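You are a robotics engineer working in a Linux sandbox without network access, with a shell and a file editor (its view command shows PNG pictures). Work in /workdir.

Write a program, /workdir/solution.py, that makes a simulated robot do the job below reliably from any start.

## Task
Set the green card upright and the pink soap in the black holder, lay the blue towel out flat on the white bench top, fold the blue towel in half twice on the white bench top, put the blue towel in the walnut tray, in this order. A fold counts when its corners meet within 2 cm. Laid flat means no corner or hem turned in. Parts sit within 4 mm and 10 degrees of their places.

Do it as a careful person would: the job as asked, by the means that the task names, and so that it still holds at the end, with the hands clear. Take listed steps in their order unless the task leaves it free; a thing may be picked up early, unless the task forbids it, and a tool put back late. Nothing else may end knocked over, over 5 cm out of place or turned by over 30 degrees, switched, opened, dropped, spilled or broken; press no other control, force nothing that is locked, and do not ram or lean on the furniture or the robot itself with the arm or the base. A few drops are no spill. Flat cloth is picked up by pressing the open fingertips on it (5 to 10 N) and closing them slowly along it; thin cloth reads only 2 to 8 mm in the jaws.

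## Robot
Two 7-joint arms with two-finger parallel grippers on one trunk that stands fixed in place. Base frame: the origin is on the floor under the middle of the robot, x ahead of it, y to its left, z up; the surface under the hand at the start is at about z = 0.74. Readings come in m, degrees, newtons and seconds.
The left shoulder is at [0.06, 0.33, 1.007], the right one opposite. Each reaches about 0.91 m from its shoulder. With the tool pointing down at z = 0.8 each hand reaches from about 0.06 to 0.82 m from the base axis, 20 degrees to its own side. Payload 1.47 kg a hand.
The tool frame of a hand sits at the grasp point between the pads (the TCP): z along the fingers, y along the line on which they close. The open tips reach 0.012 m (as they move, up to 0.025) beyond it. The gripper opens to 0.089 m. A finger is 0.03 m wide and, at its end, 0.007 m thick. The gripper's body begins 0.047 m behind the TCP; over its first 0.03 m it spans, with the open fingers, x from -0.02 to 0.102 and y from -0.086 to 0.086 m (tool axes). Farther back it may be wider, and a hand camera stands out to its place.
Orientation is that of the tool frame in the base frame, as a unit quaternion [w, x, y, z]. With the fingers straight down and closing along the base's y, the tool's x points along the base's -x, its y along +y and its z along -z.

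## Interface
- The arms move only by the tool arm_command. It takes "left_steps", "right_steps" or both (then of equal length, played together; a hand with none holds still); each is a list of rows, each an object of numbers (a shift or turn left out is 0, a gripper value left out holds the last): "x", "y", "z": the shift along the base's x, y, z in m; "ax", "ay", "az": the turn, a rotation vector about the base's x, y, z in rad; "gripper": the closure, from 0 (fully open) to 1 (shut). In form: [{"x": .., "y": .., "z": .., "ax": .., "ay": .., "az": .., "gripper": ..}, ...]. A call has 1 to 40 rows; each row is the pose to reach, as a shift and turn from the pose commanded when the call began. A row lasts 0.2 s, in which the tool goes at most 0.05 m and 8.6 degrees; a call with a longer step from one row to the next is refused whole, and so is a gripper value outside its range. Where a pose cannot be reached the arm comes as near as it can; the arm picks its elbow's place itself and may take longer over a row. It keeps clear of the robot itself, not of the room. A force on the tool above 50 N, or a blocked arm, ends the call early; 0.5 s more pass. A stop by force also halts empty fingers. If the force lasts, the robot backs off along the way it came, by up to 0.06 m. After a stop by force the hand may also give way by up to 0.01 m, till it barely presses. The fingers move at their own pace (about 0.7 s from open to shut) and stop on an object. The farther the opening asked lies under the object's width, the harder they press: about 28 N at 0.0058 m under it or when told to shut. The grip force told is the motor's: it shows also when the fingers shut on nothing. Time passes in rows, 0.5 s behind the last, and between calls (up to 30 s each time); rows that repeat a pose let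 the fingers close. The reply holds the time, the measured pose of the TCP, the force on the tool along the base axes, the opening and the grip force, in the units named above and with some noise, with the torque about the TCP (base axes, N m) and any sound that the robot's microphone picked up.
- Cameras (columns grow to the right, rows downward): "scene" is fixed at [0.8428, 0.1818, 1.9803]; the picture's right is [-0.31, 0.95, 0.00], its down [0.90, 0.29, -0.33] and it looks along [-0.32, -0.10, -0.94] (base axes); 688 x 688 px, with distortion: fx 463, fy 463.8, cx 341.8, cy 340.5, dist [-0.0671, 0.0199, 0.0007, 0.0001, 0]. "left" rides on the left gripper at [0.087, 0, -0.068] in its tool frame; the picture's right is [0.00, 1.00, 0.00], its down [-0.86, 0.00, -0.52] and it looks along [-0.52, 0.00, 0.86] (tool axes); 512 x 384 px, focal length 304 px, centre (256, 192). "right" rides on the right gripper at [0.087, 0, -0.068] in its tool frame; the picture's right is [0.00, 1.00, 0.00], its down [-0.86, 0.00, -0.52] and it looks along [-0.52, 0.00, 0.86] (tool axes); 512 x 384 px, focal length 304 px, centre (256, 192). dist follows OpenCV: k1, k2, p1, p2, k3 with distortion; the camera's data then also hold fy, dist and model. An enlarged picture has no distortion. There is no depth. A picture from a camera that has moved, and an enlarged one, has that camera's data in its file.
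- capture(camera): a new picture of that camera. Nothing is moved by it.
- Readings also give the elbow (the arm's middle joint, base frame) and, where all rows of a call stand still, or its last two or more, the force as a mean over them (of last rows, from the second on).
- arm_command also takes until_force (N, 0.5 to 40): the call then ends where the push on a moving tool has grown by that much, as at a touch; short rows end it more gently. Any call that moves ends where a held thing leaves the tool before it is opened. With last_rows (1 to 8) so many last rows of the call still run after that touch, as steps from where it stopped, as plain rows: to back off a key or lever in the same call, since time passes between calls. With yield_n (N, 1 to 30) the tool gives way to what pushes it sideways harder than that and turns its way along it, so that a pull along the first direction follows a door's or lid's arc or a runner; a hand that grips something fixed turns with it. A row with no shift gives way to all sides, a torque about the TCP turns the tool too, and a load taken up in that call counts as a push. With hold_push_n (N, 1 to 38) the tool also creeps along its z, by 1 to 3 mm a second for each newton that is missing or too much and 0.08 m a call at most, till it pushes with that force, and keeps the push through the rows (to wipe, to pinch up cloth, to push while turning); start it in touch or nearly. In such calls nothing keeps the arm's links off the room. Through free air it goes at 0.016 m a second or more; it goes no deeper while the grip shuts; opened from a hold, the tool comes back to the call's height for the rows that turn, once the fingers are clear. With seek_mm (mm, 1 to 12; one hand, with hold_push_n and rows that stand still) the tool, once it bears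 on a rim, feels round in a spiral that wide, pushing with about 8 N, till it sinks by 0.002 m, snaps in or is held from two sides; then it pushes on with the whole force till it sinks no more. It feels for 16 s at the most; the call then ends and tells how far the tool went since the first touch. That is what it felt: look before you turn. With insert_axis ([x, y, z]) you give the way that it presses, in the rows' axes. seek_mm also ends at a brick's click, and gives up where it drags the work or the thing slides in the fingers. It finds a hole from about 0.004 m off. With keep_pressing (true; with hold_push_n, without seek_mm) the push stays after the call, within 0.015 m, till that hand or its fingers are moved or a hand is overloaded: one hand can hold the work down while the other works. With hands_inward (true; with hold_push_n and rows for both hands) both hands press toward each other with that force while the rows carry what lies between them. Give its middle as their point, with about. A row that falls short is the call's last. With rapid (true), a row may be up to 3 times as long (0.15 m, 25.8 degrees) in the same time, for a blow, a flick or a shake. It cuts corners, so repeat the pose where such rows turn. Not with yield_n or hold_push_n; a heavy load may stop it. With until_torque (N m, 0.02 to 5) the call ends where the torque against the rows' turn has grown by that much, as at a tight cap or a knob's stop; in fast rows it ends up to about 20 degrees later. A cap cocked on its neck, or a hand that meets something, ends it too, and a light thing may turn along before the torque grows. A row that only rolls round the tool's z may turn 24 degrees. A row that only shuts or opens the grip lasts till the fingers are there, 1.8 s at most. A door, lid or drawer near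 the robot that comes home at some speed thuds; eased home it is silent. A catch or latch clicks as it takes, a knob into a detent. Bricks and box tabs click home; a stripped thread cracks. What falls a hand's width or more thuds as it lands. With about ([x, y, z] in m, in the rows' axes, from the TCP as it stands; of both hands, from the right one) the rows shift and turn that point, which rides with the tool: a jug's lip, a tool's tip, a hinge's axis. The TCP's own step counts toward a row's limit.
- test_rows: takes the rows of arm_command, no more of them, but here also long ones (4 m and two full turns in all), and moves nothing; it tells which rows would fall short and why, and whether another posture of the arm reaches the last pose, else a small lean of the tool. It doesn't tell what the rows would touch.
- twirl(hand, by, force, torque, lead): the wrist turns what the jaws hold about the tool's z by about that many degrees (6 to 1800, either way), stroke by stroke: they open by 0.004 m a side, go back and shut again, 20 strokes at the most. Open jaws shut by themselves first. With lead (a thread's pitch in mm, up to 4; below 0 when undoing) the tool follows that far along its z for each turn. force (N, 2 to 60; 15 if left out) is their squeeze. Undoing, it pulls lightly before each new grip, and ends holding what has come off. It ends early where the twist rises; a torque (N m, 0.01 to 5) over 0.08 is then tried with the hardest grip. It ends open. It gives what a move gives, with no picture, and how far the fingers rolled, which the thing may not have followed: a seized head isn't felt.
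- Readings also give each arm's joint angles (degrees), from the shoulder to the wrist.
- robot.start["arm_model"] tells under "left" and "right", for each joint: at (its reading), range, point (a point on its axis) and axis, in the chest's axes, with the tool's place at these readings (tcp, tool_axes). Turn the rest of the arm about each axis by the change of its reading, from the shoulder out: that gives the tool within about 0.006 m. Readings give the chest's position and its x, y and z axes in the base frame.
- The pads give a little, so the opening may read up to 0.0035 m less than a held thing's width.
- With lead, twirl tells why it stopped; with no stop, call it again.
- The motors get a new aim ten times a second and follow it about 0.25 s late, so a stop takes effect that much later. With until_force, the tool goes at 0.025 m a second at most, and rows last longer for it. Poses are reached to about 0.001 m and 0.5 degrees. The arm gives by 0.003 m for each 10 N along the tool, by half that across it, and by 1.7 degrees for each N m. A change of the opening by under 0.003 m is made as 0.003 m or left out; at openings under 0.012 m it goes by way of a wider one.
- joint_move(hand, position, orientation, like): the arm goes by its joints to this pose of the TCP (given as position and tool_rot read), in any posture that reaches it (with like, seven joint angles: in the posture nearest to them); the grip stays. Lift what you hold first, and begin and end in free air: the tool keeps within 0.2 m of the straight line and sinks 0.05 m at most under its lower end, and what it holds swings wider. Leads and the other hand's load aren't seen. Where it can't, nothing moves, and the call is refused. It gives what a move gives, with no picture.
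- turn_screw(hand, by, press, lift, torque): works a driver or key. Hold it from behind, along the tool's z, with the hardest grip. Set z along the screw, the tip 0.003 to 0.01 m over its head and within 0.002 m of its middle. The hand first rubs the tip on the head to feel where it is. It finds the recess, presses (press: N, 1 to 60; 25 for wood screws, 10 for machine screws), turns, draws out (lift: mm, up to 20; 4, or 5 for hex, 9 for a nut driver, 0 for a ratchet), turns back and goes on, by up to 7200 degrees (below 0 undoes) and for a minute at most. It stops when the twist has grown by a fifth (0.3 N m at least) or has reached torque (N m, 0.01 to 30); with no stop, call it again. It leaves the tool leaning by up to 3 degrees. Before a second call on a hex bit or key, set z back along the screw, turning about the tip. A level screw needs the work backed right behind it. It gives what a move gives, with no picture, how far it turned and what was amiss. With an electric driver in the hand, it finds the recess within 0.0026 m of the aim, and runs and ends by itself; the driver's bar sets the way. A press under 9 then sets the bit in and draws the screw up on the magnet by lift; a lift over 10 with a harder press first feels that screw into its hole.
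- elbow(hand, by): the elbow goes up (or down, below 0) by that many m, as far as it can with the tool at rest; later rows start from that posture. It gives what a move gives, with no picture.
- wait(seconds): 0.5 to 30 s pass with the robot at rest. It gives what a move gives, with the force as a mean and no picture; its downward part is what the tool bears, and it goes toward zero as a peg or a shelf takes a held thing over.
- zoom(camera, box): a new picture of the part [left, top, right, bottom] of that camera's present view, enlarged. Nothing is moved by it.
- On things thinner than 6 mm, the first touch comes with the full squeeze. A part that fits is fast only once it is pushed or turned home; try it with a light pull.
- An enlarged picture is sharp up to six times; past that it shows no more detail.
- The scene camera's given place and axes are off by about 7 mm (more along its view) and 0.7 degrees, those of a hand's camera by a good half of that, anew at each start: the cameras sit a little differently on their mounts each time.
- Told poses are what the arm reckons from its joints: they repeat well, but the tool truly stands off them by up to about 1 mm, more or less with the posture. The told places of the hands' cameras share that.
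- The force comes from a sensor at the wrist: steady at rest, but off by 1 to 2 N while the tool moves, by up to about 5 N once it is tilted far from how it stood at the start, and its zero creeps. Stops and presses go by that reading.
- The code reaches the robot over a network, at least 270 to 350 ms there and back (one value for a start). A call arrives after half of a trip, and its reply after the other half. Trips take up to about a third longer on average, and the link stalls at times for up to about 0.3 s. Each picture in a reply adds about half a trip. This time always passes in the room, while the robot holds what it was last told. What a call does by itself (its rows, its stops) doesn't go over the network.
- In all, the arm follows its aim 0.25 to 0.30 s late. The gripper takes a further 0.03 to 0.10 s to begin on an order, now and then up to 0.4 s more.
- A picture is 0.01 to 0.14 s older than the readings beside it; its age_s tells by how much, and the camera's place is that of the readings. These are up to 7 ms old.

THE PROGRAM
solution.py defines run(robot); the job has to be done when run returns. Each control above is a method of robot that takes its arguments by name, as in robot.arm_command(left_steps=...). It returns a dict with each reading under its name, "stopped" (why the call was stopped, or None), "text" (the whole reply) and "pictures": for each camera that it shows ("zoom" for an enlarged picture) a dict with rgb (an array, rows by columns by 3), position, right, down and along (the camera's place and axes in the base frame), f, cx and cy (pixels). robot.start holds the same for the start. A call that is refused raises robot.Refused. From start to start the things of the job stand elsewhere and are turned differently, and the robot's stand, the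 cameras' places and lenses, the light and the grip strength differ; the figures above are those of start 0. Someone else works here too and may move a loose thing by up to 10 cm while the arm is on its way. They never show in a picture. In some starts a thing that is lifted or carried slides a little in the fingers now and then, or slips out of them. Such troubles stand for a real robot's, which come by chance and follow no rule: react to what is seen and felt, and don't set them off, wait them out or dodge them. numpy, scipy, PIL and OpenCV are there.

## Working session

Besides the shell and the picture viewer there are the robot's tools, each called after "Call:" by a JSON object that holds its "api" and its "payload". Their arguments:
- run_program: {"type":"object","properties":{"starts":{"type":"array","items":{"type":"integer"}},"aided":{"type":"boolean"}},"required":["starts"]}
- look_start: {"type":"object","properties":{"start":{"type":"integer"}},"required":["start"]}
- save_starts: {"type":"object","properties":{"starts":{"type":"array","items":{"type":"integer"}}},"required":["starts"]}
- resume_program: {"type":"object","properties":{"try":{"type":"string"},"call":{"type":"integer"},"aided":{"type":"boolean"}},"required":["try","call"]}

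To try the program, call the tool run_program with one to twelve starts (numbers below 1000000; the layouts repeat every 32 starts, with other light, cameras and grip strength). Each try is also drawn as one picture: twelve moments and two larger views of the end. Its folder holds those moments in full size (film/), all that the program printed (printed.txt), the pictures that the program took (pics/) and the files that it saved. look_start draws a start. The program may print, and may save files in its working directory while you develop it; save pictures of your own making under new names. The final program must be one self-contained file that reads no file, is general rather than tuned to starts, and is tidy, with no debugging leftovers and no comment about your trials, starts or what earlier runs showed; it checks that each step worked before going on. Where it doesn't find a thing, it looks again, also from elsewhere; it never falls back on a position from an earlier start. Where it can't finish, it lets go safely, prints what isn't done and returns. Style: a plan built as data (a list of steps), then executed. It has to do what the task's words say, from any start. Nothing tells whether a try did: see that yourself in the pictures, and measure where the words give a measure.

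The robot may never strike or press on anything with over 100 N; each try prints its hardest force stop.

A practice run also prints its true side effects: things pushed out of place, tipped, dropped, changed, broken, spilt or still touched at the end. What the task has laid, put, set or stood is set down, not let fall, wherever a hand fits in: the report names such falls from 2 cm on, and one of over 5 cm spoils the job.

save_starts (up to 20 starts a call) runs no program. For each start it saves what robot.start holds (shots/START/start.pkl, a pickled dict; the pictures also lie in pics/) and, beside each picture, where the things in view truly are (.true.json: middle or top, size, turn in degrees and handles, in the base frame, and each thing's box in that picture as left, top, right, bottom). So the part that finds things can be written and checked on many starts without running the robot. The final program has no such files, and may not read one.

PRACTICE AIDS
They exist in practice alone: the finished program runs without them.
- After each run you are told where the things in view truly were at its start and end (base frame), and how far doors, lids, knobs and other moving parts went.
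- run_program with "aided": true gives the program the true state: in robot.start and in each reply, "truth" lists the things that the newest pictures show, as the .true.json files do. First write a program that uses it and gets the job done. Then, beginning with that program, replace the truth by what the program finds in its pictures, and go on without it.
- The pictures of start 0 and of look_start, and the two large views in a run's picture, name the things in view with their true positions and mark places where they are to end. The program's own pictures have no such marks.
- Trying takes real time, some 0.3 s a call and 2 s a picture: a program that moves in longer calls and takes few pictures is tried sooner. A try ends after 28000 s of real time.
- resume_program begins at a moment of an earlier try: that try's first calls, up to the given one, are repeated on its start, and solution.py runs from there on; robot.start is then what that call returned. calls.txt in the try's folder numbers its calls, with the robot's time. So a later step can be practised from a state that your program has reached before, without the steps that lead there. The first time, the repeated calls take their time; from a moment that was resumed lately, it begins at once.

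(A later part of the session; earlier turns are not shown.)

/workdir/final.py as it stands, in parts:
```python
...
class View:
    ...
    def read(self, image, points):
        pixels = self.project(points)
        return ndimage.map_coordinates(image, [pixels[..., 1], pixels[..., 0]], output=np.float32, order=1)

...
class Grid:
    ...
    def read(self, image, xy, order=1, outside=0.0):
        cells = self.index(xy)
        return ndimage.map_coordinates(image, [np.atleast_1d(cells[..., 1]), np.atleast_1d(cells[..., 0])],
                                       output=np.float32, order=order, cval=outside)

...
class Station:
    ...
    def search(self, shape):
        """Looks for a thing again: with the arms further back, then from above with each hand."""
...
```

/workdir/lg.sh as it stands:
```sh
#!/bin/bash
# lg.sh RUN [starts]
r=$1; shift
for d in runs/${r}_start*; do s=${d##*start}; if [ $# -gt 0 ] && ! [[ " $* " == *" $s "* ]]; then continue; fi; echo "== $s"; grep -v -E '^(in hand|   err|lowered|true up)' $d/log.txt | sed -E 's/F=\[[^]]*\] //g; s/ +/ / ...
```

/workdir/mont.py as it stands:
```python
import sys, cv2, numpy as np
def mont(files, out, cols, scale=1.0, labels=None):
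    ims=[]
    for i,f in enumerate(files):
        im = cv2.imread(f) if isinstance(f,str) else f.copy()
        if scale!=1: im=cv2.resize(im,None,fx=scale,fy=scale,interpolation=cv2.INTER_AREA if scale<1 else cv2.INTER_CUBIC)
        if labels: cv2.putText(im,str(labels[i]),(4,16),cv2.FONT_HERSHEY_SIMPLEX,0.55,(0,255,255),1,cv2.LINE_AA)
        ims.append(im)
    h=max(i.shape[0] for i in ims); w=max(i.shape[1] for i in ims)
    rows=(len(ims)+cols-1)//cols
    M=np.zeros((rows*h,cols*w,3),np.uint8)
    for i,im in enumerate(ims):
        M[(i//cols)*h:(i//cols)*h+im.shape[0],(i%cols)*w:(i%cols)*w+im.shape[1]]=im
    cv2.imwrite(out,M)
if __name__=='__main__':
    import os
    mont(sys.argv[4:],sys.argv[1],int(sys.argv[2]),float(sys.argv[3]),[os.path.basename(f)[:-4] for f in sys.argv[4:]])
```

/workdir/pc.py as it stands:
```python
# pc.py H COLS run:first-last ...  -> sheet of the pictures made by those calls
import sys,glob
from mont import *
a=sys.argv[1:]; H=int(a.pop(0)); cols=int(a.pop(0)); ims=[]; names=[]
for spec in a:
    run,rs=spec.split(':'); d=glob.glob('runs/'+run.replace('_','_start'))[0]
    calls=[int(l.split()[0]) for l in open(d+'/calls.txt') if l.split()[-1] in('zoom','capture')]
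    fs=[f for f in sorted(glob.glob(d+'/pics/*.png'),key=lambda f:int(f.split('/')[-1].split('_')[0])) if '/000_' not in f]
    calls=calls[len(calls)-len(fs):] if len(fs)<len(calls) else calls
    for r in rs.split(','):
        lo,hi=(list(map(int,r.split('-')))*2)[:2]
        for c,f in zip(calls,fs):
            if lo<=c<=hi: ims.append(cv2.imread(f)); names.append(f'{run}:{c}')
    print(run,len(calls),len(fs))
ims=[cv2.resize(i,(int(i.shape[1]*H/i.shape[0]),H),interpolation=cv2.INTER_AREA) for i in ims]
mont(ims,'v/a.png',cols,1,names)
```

View /workdir/v/a.png

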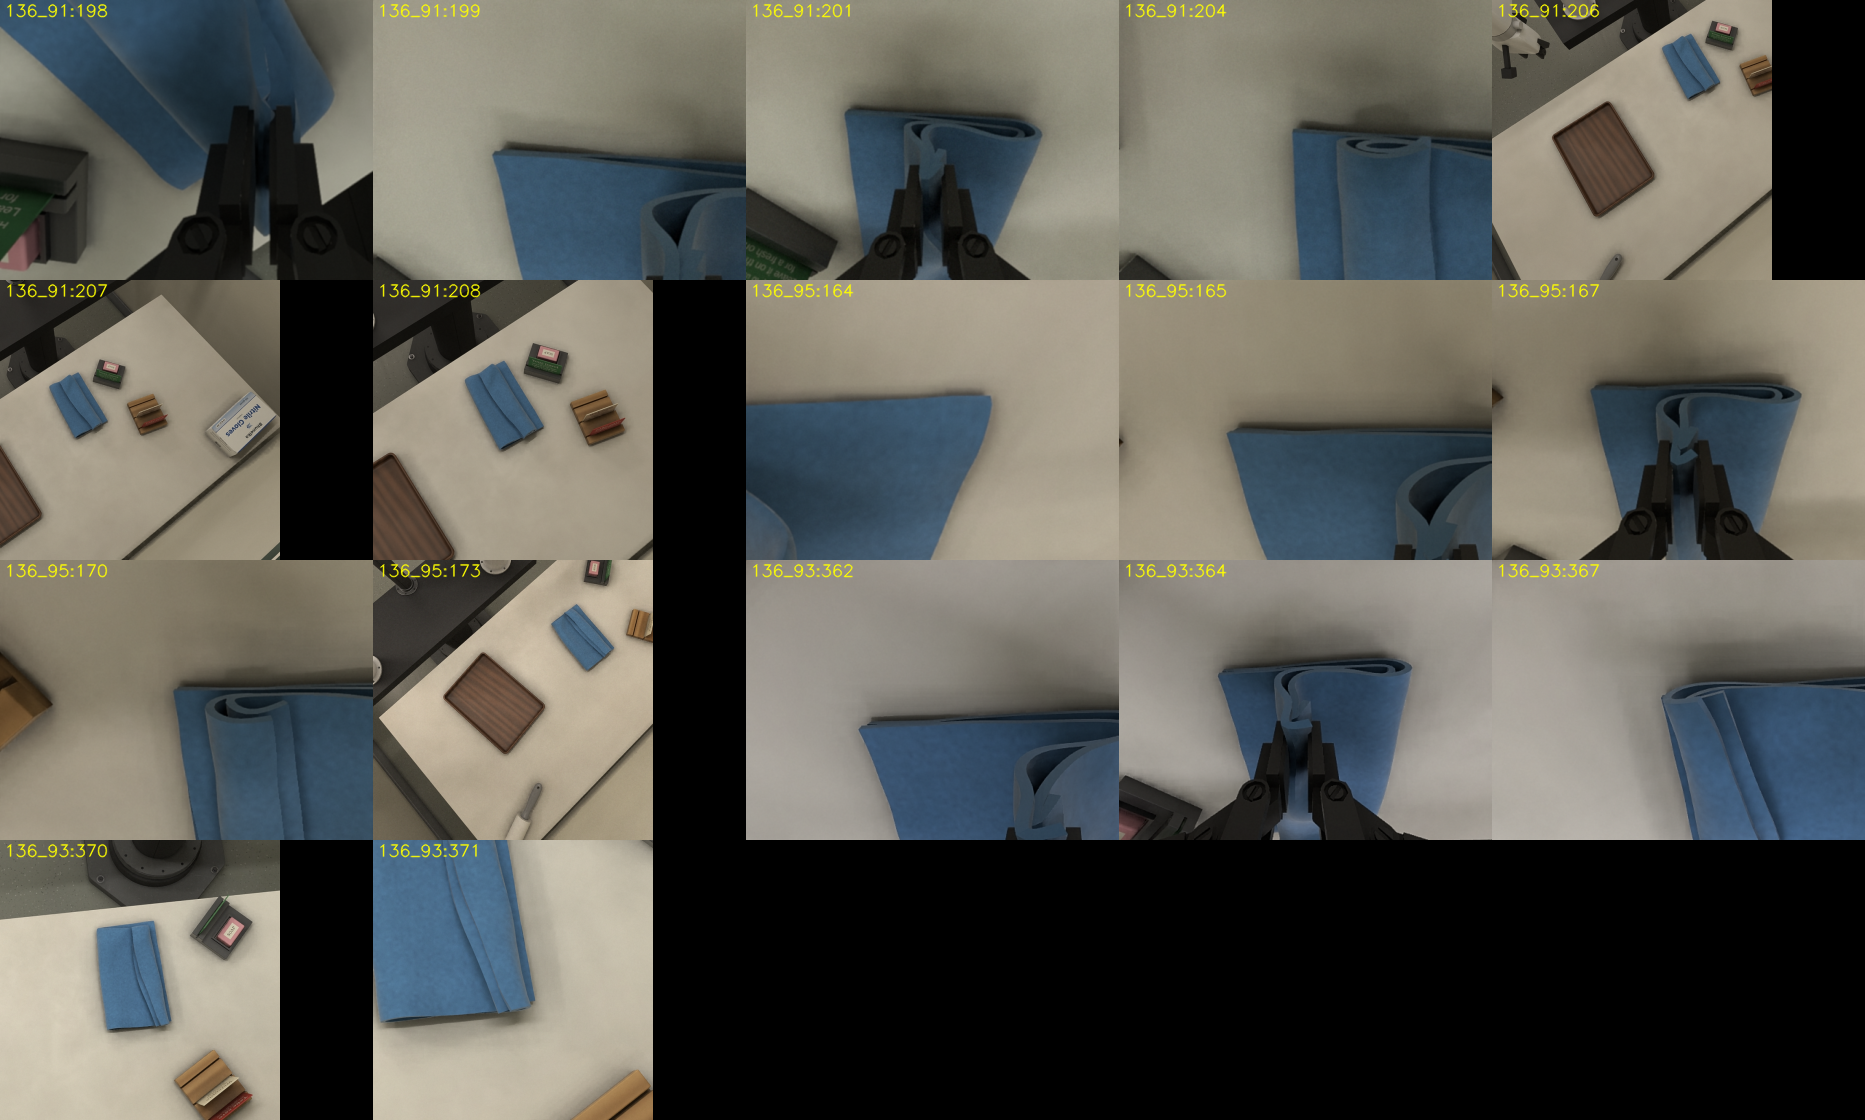

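```bash
cd /workdir && cat t45.py; cat > t51.py <<'E'
import glob,re,sys
from mont import *
ims=[];names=[]
lo,hi=float(sys.argv[2]),float(sys.argv[3])
for d in sorted(glob.glob(f'runs/{sys.argv[1]}_*')):
    L=open(d+'/log.txt').read().split('\n'); span=None
    for i,l in enumerate(L):
        m=re.search(r'stretched ([0-9.]+)',l)
        if m: span=float(m[1]); j=i
        m=re.search(r'flat site ([0-9.]+) (\[.*\]) (-?\d+)',l)
        if m: site=m[2]+m[3]
        if 'flat?' in l and span and lo<span<hi:
            n=int(re.search(r'look (\d+)',L[i-1])[1]); ok='FAILED' not in L[i+2]
            how=[x.strip().split()[0] for x in L[max(j-12,0):j] if x.startswith(('  pair','  second'))][-1:]
            held=[x for x in L[:j] if 'HELD' in x][-1]
            print(d[5:],n,span,site,'OK' if ok else 'X ',how,held,l[7:50])
            if not ok: ims.append(cv2.resize(cv2.imread(f'{d}/o_{n:03d}.png')[40:-40,40:-40],(300,300))); names.append(f'{d[14:]}:{n} {span}')
            span=None
mont(ims[:30],'v/a.png',6,1,names)
E
python3 t51.py 136 0.2495 0.29
```

```text
import glob,re,sys,cv2,numpy as np
from mont import *
ims=[];lab=[]
for f in sorted(sum([glob.glob(f'runs/{r}_start*/log.txt') for r in sys.argv[1:]],[])):
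    L=open(f).read().splitlines(); last=None; step=None; site=''
    for i,l in enumerate(L):
        m=re.search(r'STEP (\d)',l)
        if m: step=int(m[1]); first=True
        m=re.search(r'look (\d+) area',l)
        if m: last=int(m[1])
        if 'flat site' in l: site=l.strip()[10:]
        if 'stretched' in l: st=re.search(r'stretched ([0-9.]+)',l)[1]; 
        if 'flat?' in l and step==3 and first:
            first=False; bad='FAILED' in ''.join(L[i:i+3])
            print(f.split('/')[1],'BAD ' if bad else 'ok  ',re.sub(' +',' ',l),'|',site,st)
            if bad: ims.append(cv2.resize(cv2.imread(f.replace('log.txt','o_%03d.png'%last)),(290,290))); lab.append(f.split('/')[1].replace('start','')+':%d'%last)
mont(ims,'v/a.png',6,1,lab)
136_start66 230 0.263 [ 0.52 -0.06]0 OK ['pair']   HELD l #0 d16 o4.8 r #1 d20 o4.8  [-1.  4. -4.  1.  3. -2.] 0.999 1.031
136_start66 488 0.262 [ 0.52 -0.06]0 OK ['pair']   HELD l #1 d18 o4.8 r #0 d16 o6.0  [-0.  4. -4.  0. -0.  2.] 0.998 1.035
136_start70 107 0.263 [0.57 0.19]-10 X  ['second']   HELD r #0 d17 o4.9 l #1 d19 o5.2  [  0. -32.  -2. -30. -21. -31.] 0.985 1.01
136_start70 124 0.263 [0.57 0.19]-10 OK ['pair']   HELD l #2 d17 o4.9 r #3 d20 o4.9  [ 1. -1. -4.  3.  2. -2.] 0.989 1.016
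136_start71 94 0.251 [0.57 0.28]-10 X  ['pair']   HELD l #2 d20 o4.8 r #3 d28 o11.5  [  3. -86.  -0. -29. -40. -54.] 0.985 0.98
136_start71 114 0.265 [0.57 0.28]-10 X  ['pair']   HELD l #1 d19 o4.8 r #0 d17 o5.3  [  0. -31.  -6. -29. -27. -26.] 0.985 1.01
136_start71 133 0.264 [0.57 0.28]-10 X  ['pair']   HELD l #2 d18 o4.8 r #3 d15 o6.0  [ -2.   4. -14.   2.   3.  -6.] 0.992 1.03
136_start71 153 0.263 [0.57 0.28]-10 X  ['pair']   HELD l #1 d18 o6.0 r #0 d18 o5.3  [  1. -30. -10. -29. -24. -30.] 0.985 1.02
136_start71 173 0.265 [0.57 0.28]-10 OK ['pair']   HELD l #2 d18 o4.8 r #3 d16 o4.8  [  0.   5. -12.  -1.   2.  -5.] 0.992 1.02
136_start72 211 0.264 [ 0.62 -0.08]-5 X  ['second']   HELD r #1 d16 o7.5 l #0 d71 o14.0  [ -95. -188.   18. -314. -237. -218.] 0.98
136_start72 284 0.255 [ 0.62 -0.08]-5 X  ['second']   HELD l #2 d20 o4.4 r #1 d107 o6.0  [  26. -181.   21. -170. -165.  -73.] 0.98
136_start72 346 0.254 [ 0.6  -0.07]-15 OK ['pair']   HELD l #1 d31 o3.6 r #0 d25 o5.2  [ 1. -2. -9.  5. -9.  7.] 0.987 1.03
136_start76 129 0.267 [ 0.53 -0.14]5 OK ['pair']   HELD l #0 d18 o5.3 r #1 d18 o7.3  [-1.  3. -5.  2. -3.  3.] 1.005 1.026
136_start78 116 0.266 [ 0.63 -0.05]0 OK ['second']   HELD l #0 d18 o4.8 r #1 d16 o6.0  [  0.   2. -11.  -0.  -7.   3.] 0.997 1.02
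136_start78 301 0.263 [ 0.63 -0.05]0 OK ['pair']   HELD l #0 d17 o6.4 r #1 d19 o5.2  [-0.  3. -8.  1.  1. -2.] 0.998 1.029
136_start83 92 0.27 [ 0.53 -0.09]5 X  ['pair']   HELD l #2 d20 o4.9 r #3 d12 o5.2  [  3. -30.  -4. -18. -14. -26.] 0.985 1.03
136_start83 111 0.265 [ 0.53 -0.09]5 OK ['pair']   HELD l #1 d19 o5.2 r #0 d18 o4.9  [-5.  1. -1.  4. -1.  1.] 1.004 1.028
136_start83 244 0.261 [ 0.53 -0.09]5 X  ['pair']   HELD l #1 d143 o9.3 r #3 d132 o5.2  [  21. -255.   -7. -267. -176. -182.] 0.98
136_start83 391 0.253 [ 0.53 -0.09]5 X  ['second']   HELD l #0 d42 o6.4 r #2 d108 o6.4  [ -48. -379.   -8. -133. -253. -207.] 0.98
136_start83 437 0.263 [ 0.53 -0.09]5 OK ['pair']   HELD l #2 d22 o6.4 r #3 d20 o4.9  [ 0.  6. -3. -0. -3.  6.] 0.996 1.024
136_start91 150 0.266 [ 0.57 -0.24]0 X  ['pair']   HELD l #1 d18 o6.0 r #0 d17 o4.8  [ -1. -30.  -3. -28. -29. -21.] 0.985 1.02
136_start91 169 0.264 [ 0.57 -0.24]0 OK ['pair']   HELD l #2 d18 o4.8 r #3 d18 o6.0  [-3.  4. -5.  3. -4.  5.] 0.993 1.023
136_start91 321 0.265 [ 0.59 -0.23]5 OK ['second']   HELD l #1 d19 o4.8 r #0 d17 o4.8  [-1.  2. -7.  4. -6.  7.] 0.991 1.026
136_start93 276 0.264 [ 0.65 -0.36]15 X  ['pair']   HELD l #2 d20 o5.9 r #3 d16 o6.3  [  2. -26.  -3. -31. -23. -24.] 0.985 1.01
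136_start93 294 0.263 [ 0.64 -0.34]10 X  ['pair']   HELD l #1 d17 o4.8 r #0 d16 o5.9  [  3. -28.  -1. -29. -19. -27.] 0.985 1.01
136_start93 312 0.262 [ 0.63 -0.32]5 X  ['pair']   HELD l #2 d19 o4.8 r #3 d17 o4.4  [  3. -26.  -0. -30. -23. -22.] 0.985 1.02
136_start93 331 0.264 [ 0.62 -0.3 ]0 OK ['pair']   HELD l #1 d19 o6.3 r #0 d19 o5.9  [ 0.  3. -9. -0. -5.  2.] 0.995 1.029
136_start95 134 0.26 [0.53 0.28]-5 OK ['pair']   HELD l #1 d21 o5.3 r #0 d20 o5.3  [ 2.  1. -4. -1.  4. -6.] 0.999 1.026
136_start95 302 0.253 [0.53 0.28]-5 OK ['pair']   HELD l #0 d14 o4.6 r #1 d18 o2.7  [  4.   1. -10.   1.  -1.  -2.] 0.993 1.03
```

View /workdir/v/a.png

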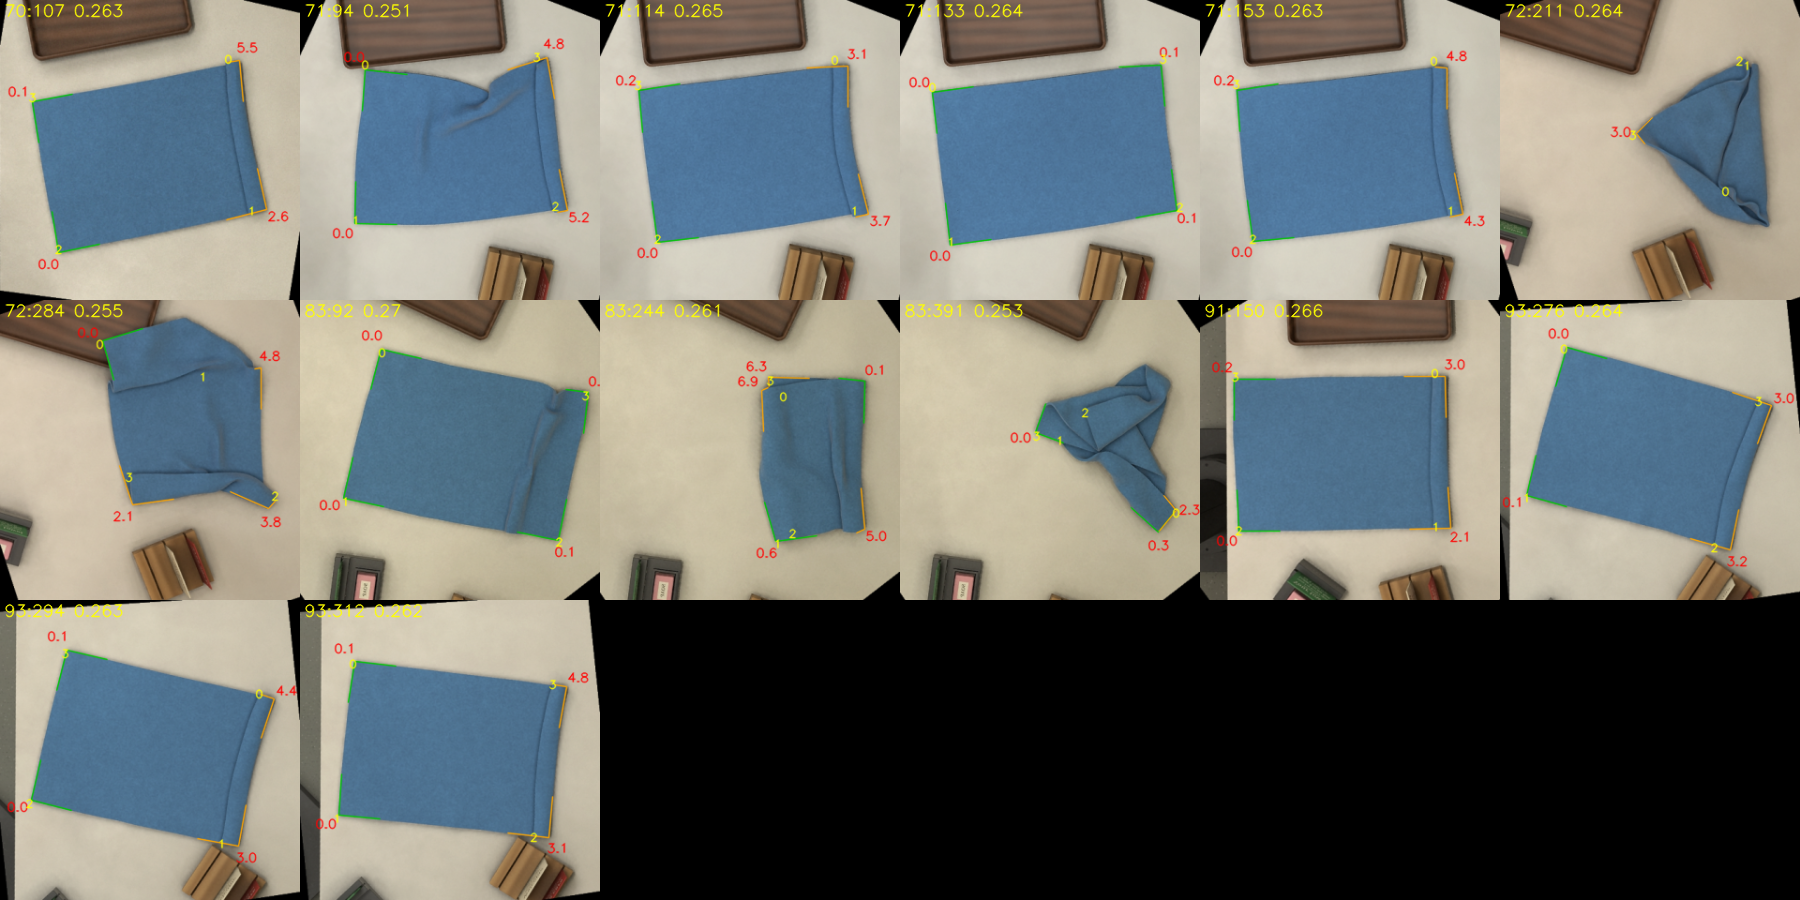

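```bash
cd /workdir && python3 t51.py 136 0.1 0.2495
```

```text
136_start66 108 0.24 [ 0.52 -0.06]0 X  ['second']   HELD r #1 d18 o4.3 l #0 d18 o6.0  [-82. -76. -34. -30. -84. -71.] 0.985 1.01
136_start66 142 0.23 [ 0.53 -0.01]-5 X  ['second']   HELD l #0 d16 o6.5 r #1 d19 o5.3  [  -2.    7.  -50. -154. -135.  -35.] 0.98
136_start66 176 0.204 [ 0.52 -0.06]0 X  ['second']   HELD r #1 d18 o6.7 l #0 d14 o4.8  [-32.   0. -58. -46. -39. -49.] 0.985 1.01
136_start66 210 0.237 [ 0.52 -0.06]0 X  ['second']   HELD l #3 d19 o6.0 r #2 d17 o4.8  [  4. -12. -32. -49. -39. -28.] 0.985 1.02
136_start66 332 0.222 [0.52 0.01]0 X  ['second']   HELD r #1 d30 o7.7 l #0 d63 o6.0  [-111. -210.  -20. -284. -260. -218.] 0.98
136_start66 395 0.234 [ 0.52 -0.06]0 X  ['second']   HELD l #1 d18 o6.0 r #0 d16 o6.0  [-148. -241.  -36.  -73. -256. -135.] 0.98
136_start66 437 0.226 [ 0.52 -0.06]0 X  ['second']   HELD r #0 d16 o6.0 l #1 d15 o4.8  [  7. -75. -45.   7. -12. -71.] 0.985 1.08
136_start66 470 0.24 [ 0.52 -0.06]0 X  ['second']   HELD l #2 d16 o6.0 r #3 d17 o4.8  [  2. -28. -37. -50. -52. -33.] 0.985 1.03
136_start72 111 0.245 [ 0.6  -0.07]-15 OK ['second']   HELD l #0 d19 o6.8 r #1 d17 o4.7  [ 3.  1. -3. -1. -9.  9.] 0.986 1.012
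136_start72 254 0.238 [ 0.62 -0.08]-5 X  ['second']   HELD l #0 d25 o5.7 r #1 d17 o6.5  [-139.  -22.  -57.  -48. -115.  -51.] 0.98
136_start73 109 0.234 [0.59 0.28]-10 X  ['second']   HELD r #1 d18 o6.5 l #0 d17 o6.8  [-211.  -19. -246.  -24.  -80. -134.] 0.98
136_start73 178 0.224 [0.59 0.28]-10 X  ['second']   HELD r #1 d16 o4.7 l #0 d17 o6.1  [-127.  -16.  -62.    9.  -36.  -66.] 0.98
136_start73 219 0.243 [0.59 0.28]-10 X  ['second']   HELD r #1 d17 o4.7 l #0 d17 o6.5  [-241.  -52.  -64.  -98. -136. -160.] 0.98
136_start76 111 0.245 [ 0.53 -0.14]5 X  ['second']   HELD l #3 d49 o5.3 r #2 d18 o4.8  [  1. -39.   2. -71. -37. -52.] 0.985 1.03
136_start78 242 0.209 [ 0.63 -0.05]0 X  ['second']   HELD r #1 d94 o8.4 l #2 d164 o13.6  [-123. -271.  -41. -301. -308. -242.] 0.98
136_start78 283 0.231 [ 0.64 -0.08]-5 X  ['second']   HELD l #3 d20 o4.8 r #2 d17 o4.4  [  1.   5. -56. -70. -40. -49.] 0.985 1.07
136_start83 226 0.207 [ 0.53 -0.09]5 X  ['second']   HELD r #0 d38 o6.1 l #1 d20 o6.4  [  -3. -242.  -85. -223. -199. -215.] 0.98
136_start83 278 0.236 [ 0.53 -0.09]5 X  ['second']   HELD l #2 d17 o7.2 r #0 d17 o4.3  [ -70. -231.   -1. -148. -163. -186.] 0.98
136_start83 336 0.222 [ 0.53 -0.09]5 X  ['second']   HELD l #2 d15 o4.9 r #3 d20 o6.7  [-139.   -5.  -43.  -34.  -81.  -51.] 0.98
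136_start83 363 0.238 [ 0.53 -0.09]5 X  ['second']   HELD r #3 d24 o4.9 l #2 d35 o5.2  [  8. -54. -25. -62. -20. -88.] 0.985 1.03
136_start91 132 0.203 [ 0.57 -0.24]0 X  ['pair']   HELD l #2 d22 o6.9 r #3 d64 o6.9  [  1. -93.  -8. -90. -74. -78.] 0.985 1.06
136_start91 281 0.222 [ 0.57 -0.24]0 X  ['second']   HELD r #1 d18 o4.4 l #0 d16 o4.8  [-121.  -18.  -82.    2.  -46.  -68.] 0.98
136_start93 259 0.217 [ 0.65 -0.36]15 X  ['second']   HELD l #1 d20 o5.6 r #0 d20 o5.2  [   0.  -55.  -24. -110.  -90.  -60.] 0.98
136_start93 491 0.238 [ 0.65 -0.35]15 X  ['second']   HELD l #2 d18 o6.3 r #3 d16 o4.4  [-154.  -44.  -33.  -73. -155.  -61.] 0.98
136_start93 531 0.233 [ 0.65 -0.35]15 X  ['second']   HELD l #2 d19 o4.4 r #3 d16 o5.9  [  5.   5. -34. -80. -61. -21.] 0.985 1.06
136_start93 576 0.238 [ 0.65 -0.35]15 X  ['second']   HELD l #2 d14 o6.3 r #3 d15 o4.8  [-148.  -10.  -51.   20.  -89.   -7.] 0.98
136_start95 116 0.229 [0.52 0.28]-5 X  ['second']   HELD r #0 d19 o4.6 l #1 d20 o4.9  [  4. -89.  -8.   8. -16. -57.] 0.985 1.08
136_start95 222 0.227 [0.53 0.28]-5 X  ['second']   HELD r #2 d12 o4.6 l #3 d18 o4.9  [-96. -17. -39. -32. -38. -76.] 0.985 0.98
136_start95 265 0.202 [0.53 0.28]-5 X  ['second']   HELD l #3 d18 o4.9 r #2 d17 o4.9  [ -17.  -51. -109.  -99. -114.  -86.] 0.98
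136_start95 284 0.244 [0.52 0.3 ]-20 X  ['pair']   HELD l #0 d18 o4.9 r #1 d16 o16.3  [-70.  -5.  -2. -12. -15. -40.] 0.985 1.07
```

View /workdir/v/a.png

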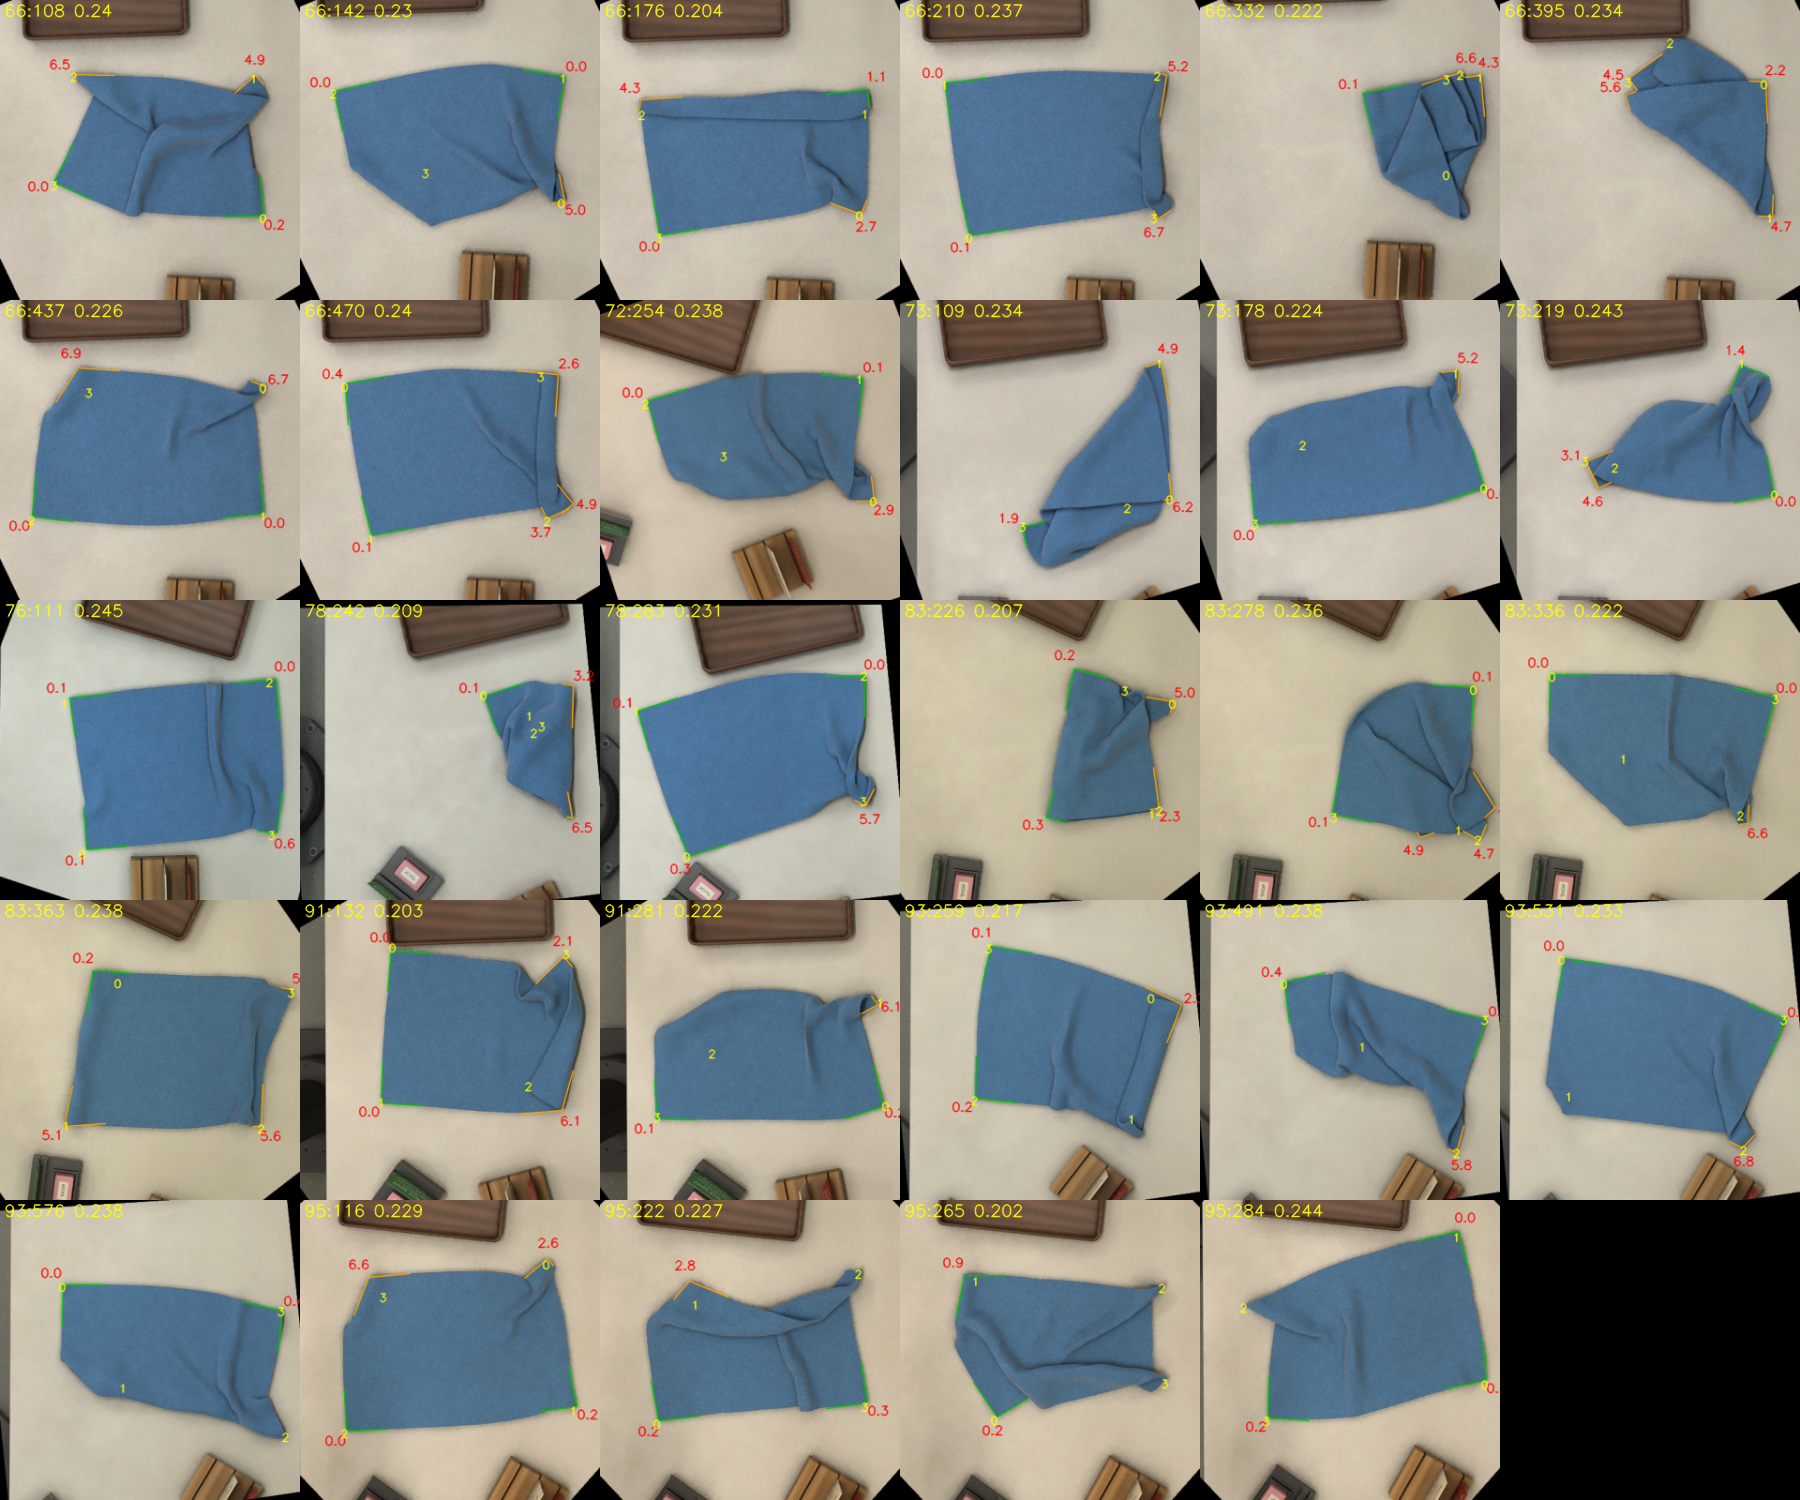

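```bash
cd /workdir && grep -n 'SKEW\|CREEP' src_v*/*.py | cut -c1-220; python3 pc.py 300 6 136_66:270,285,301 136_83:150,164,180 136_72:150,165,180-181 136_78:153,157,172,199 136_73:134,138,248 136_71:283-286; W=160 ./lg.sh 136 71 | awk '/STEP 5/{p=1} p' | grep -E 'layers|overhang|sides|STEP' | grep -v 'TRUE layers' | tail -22
```

```text
src_v1/j_fold.py:10:    SKEW = 0.005              # the upper half is laid to the left by part of what the second crease takes up
src_v1/j_fold.py:69:            centre = (bases["left"].tip + bases["right"].tip) / 2 + self.SPRING[0] * across(side) + self.SKEW * side
src_v1/j_fold.py:70:            side = direction(angle_of(side) + math.degrees(self.SKEW / 0.2))
src_v2/j_fold.py:10:    SKEW = 0.005              # the upper half is laid to the left by part of what the second crease takes up
src_v2/j_fold.py:74:            centre = (bases["left"].tip + bases["right"].tip) / 2 + self.SPRING[0] * across(side) + self.SKEW * side
src_v2/j_fold.py:75:            side = direction(angle_of(side) + math.degrees(self.SKEW / 0.2))
136_66 197 197
136_83 203 203
136_72 142 142
136_78 158 158
136_73 172 172
136_71 116 116
[404 rt885] CK 193 STEP 5 fold the blue towel in half again
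 sides [290.6 214.7 288.4 215.3] filled 1.034 yaw -7 [0.528 0.296]
 sides [292.6 217.8 292.1 215.9] filled 1.030 yaw -8 [0.528 0.299]
 layers 205 scene est [[-4, -3], [-2, -2], [-1, -1]] 5.0 | true [[3, 0]] SPREAD 3.0 top err [-4, 12]
 layers 206 scene est [[0, -1], [-1, 0], [-1, 0]] 1.9 | true [[7, -1]] SPREAD 7.3 top err [-5, 6]
[429 rt919] CK 206 STEP 5 fold the blue towel in half again
 layers 222 left est [[3, 16], [1, 18], [1, 18]] 17.6 | true [[7, -1], [9, 13], [10, -6]] SPREAD 19.1 top err [-7, 3]
 overhang 15.0
 layers 227 scene est [[1, 14], [0, 15], [-2, 16]] 16.4 | true [[7, -1], [9, 14], [10, -6]] SPREAD 19.1 top err [-7, 10]
[469 rt1004] lag 16.3 layers [[0, 0], [7, -1], [9, 14], [10, -6]] z [3, 8, 21, 28] # [2, 1, 0, 3] SPREAD 19.1 open 0.28 top 0.781
 layers 241 scene est [[-1, 14], [-2, 16], [-4, 16]] 16.8 | true [[6, -1], [10, 16], [12, -4]] SPREAD 20.1 top err [-7, 10]
[494 rt1064] lag 16.3 layers [[0, 0], [6, -1], [10, 16], [12, -4]] z [3, 8, 18, 28] # [2, 1, 0, 3] SPREAD 20.1 open 0.27 top 0.776
 sides [148.4 204.7 151.9 214. ] filled 1.074 yaw -13 [0.509 0.234]
 layers 257 scene est [[-2, 14], [-2, 14], [-4, 15]] 15.3 | true [[6, -2], [10, 16], [13, -3]] SPREAD 19.0 top err [-7, 11]
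[520 rt1124] CK 257 STEP 6 put the blue towel in the walnut t
 layers 272 scene est [[-2, 14], [-2, 16], [-2, 16]] 16.0 | true [[8, 0], [14, 20], [17, 3]] SPREAD 24.8 top err [-4, 10]
[554 rt1196] tray lag 15.8 layers [[0, 0], [8, 0], [14, 20], [17, 3]] z [8, 13, 24, 32] # [2, 1, 0, 3] SPREAD 24.8 open 0.27 top 0.781
 layers 274 left est [[1, 14], [0, 16], [0, 16]] 15.8 | true [[8, 0], [14, 20], [17, 3]] SPREAD 24.8 top err [-5, 0]
 layers 279 left est [[0, 9], [0, 9], [-1, 10]] 10.5 | true [[9, -1], [14, 22], [17, 9]] SPREAD 26.2 top err [-4, 1]
 sides [148.7 211.4 149.2 209.1] filled 1.098 yaw -6 [0.516 0.002]
 layers 286 scene est [[5, -1], [4, 0], [4, 0]] 5.2 | true [[9, -1], [15, 22], [17, 9]] SPREAD 26.2 top err [-10, 22]
```

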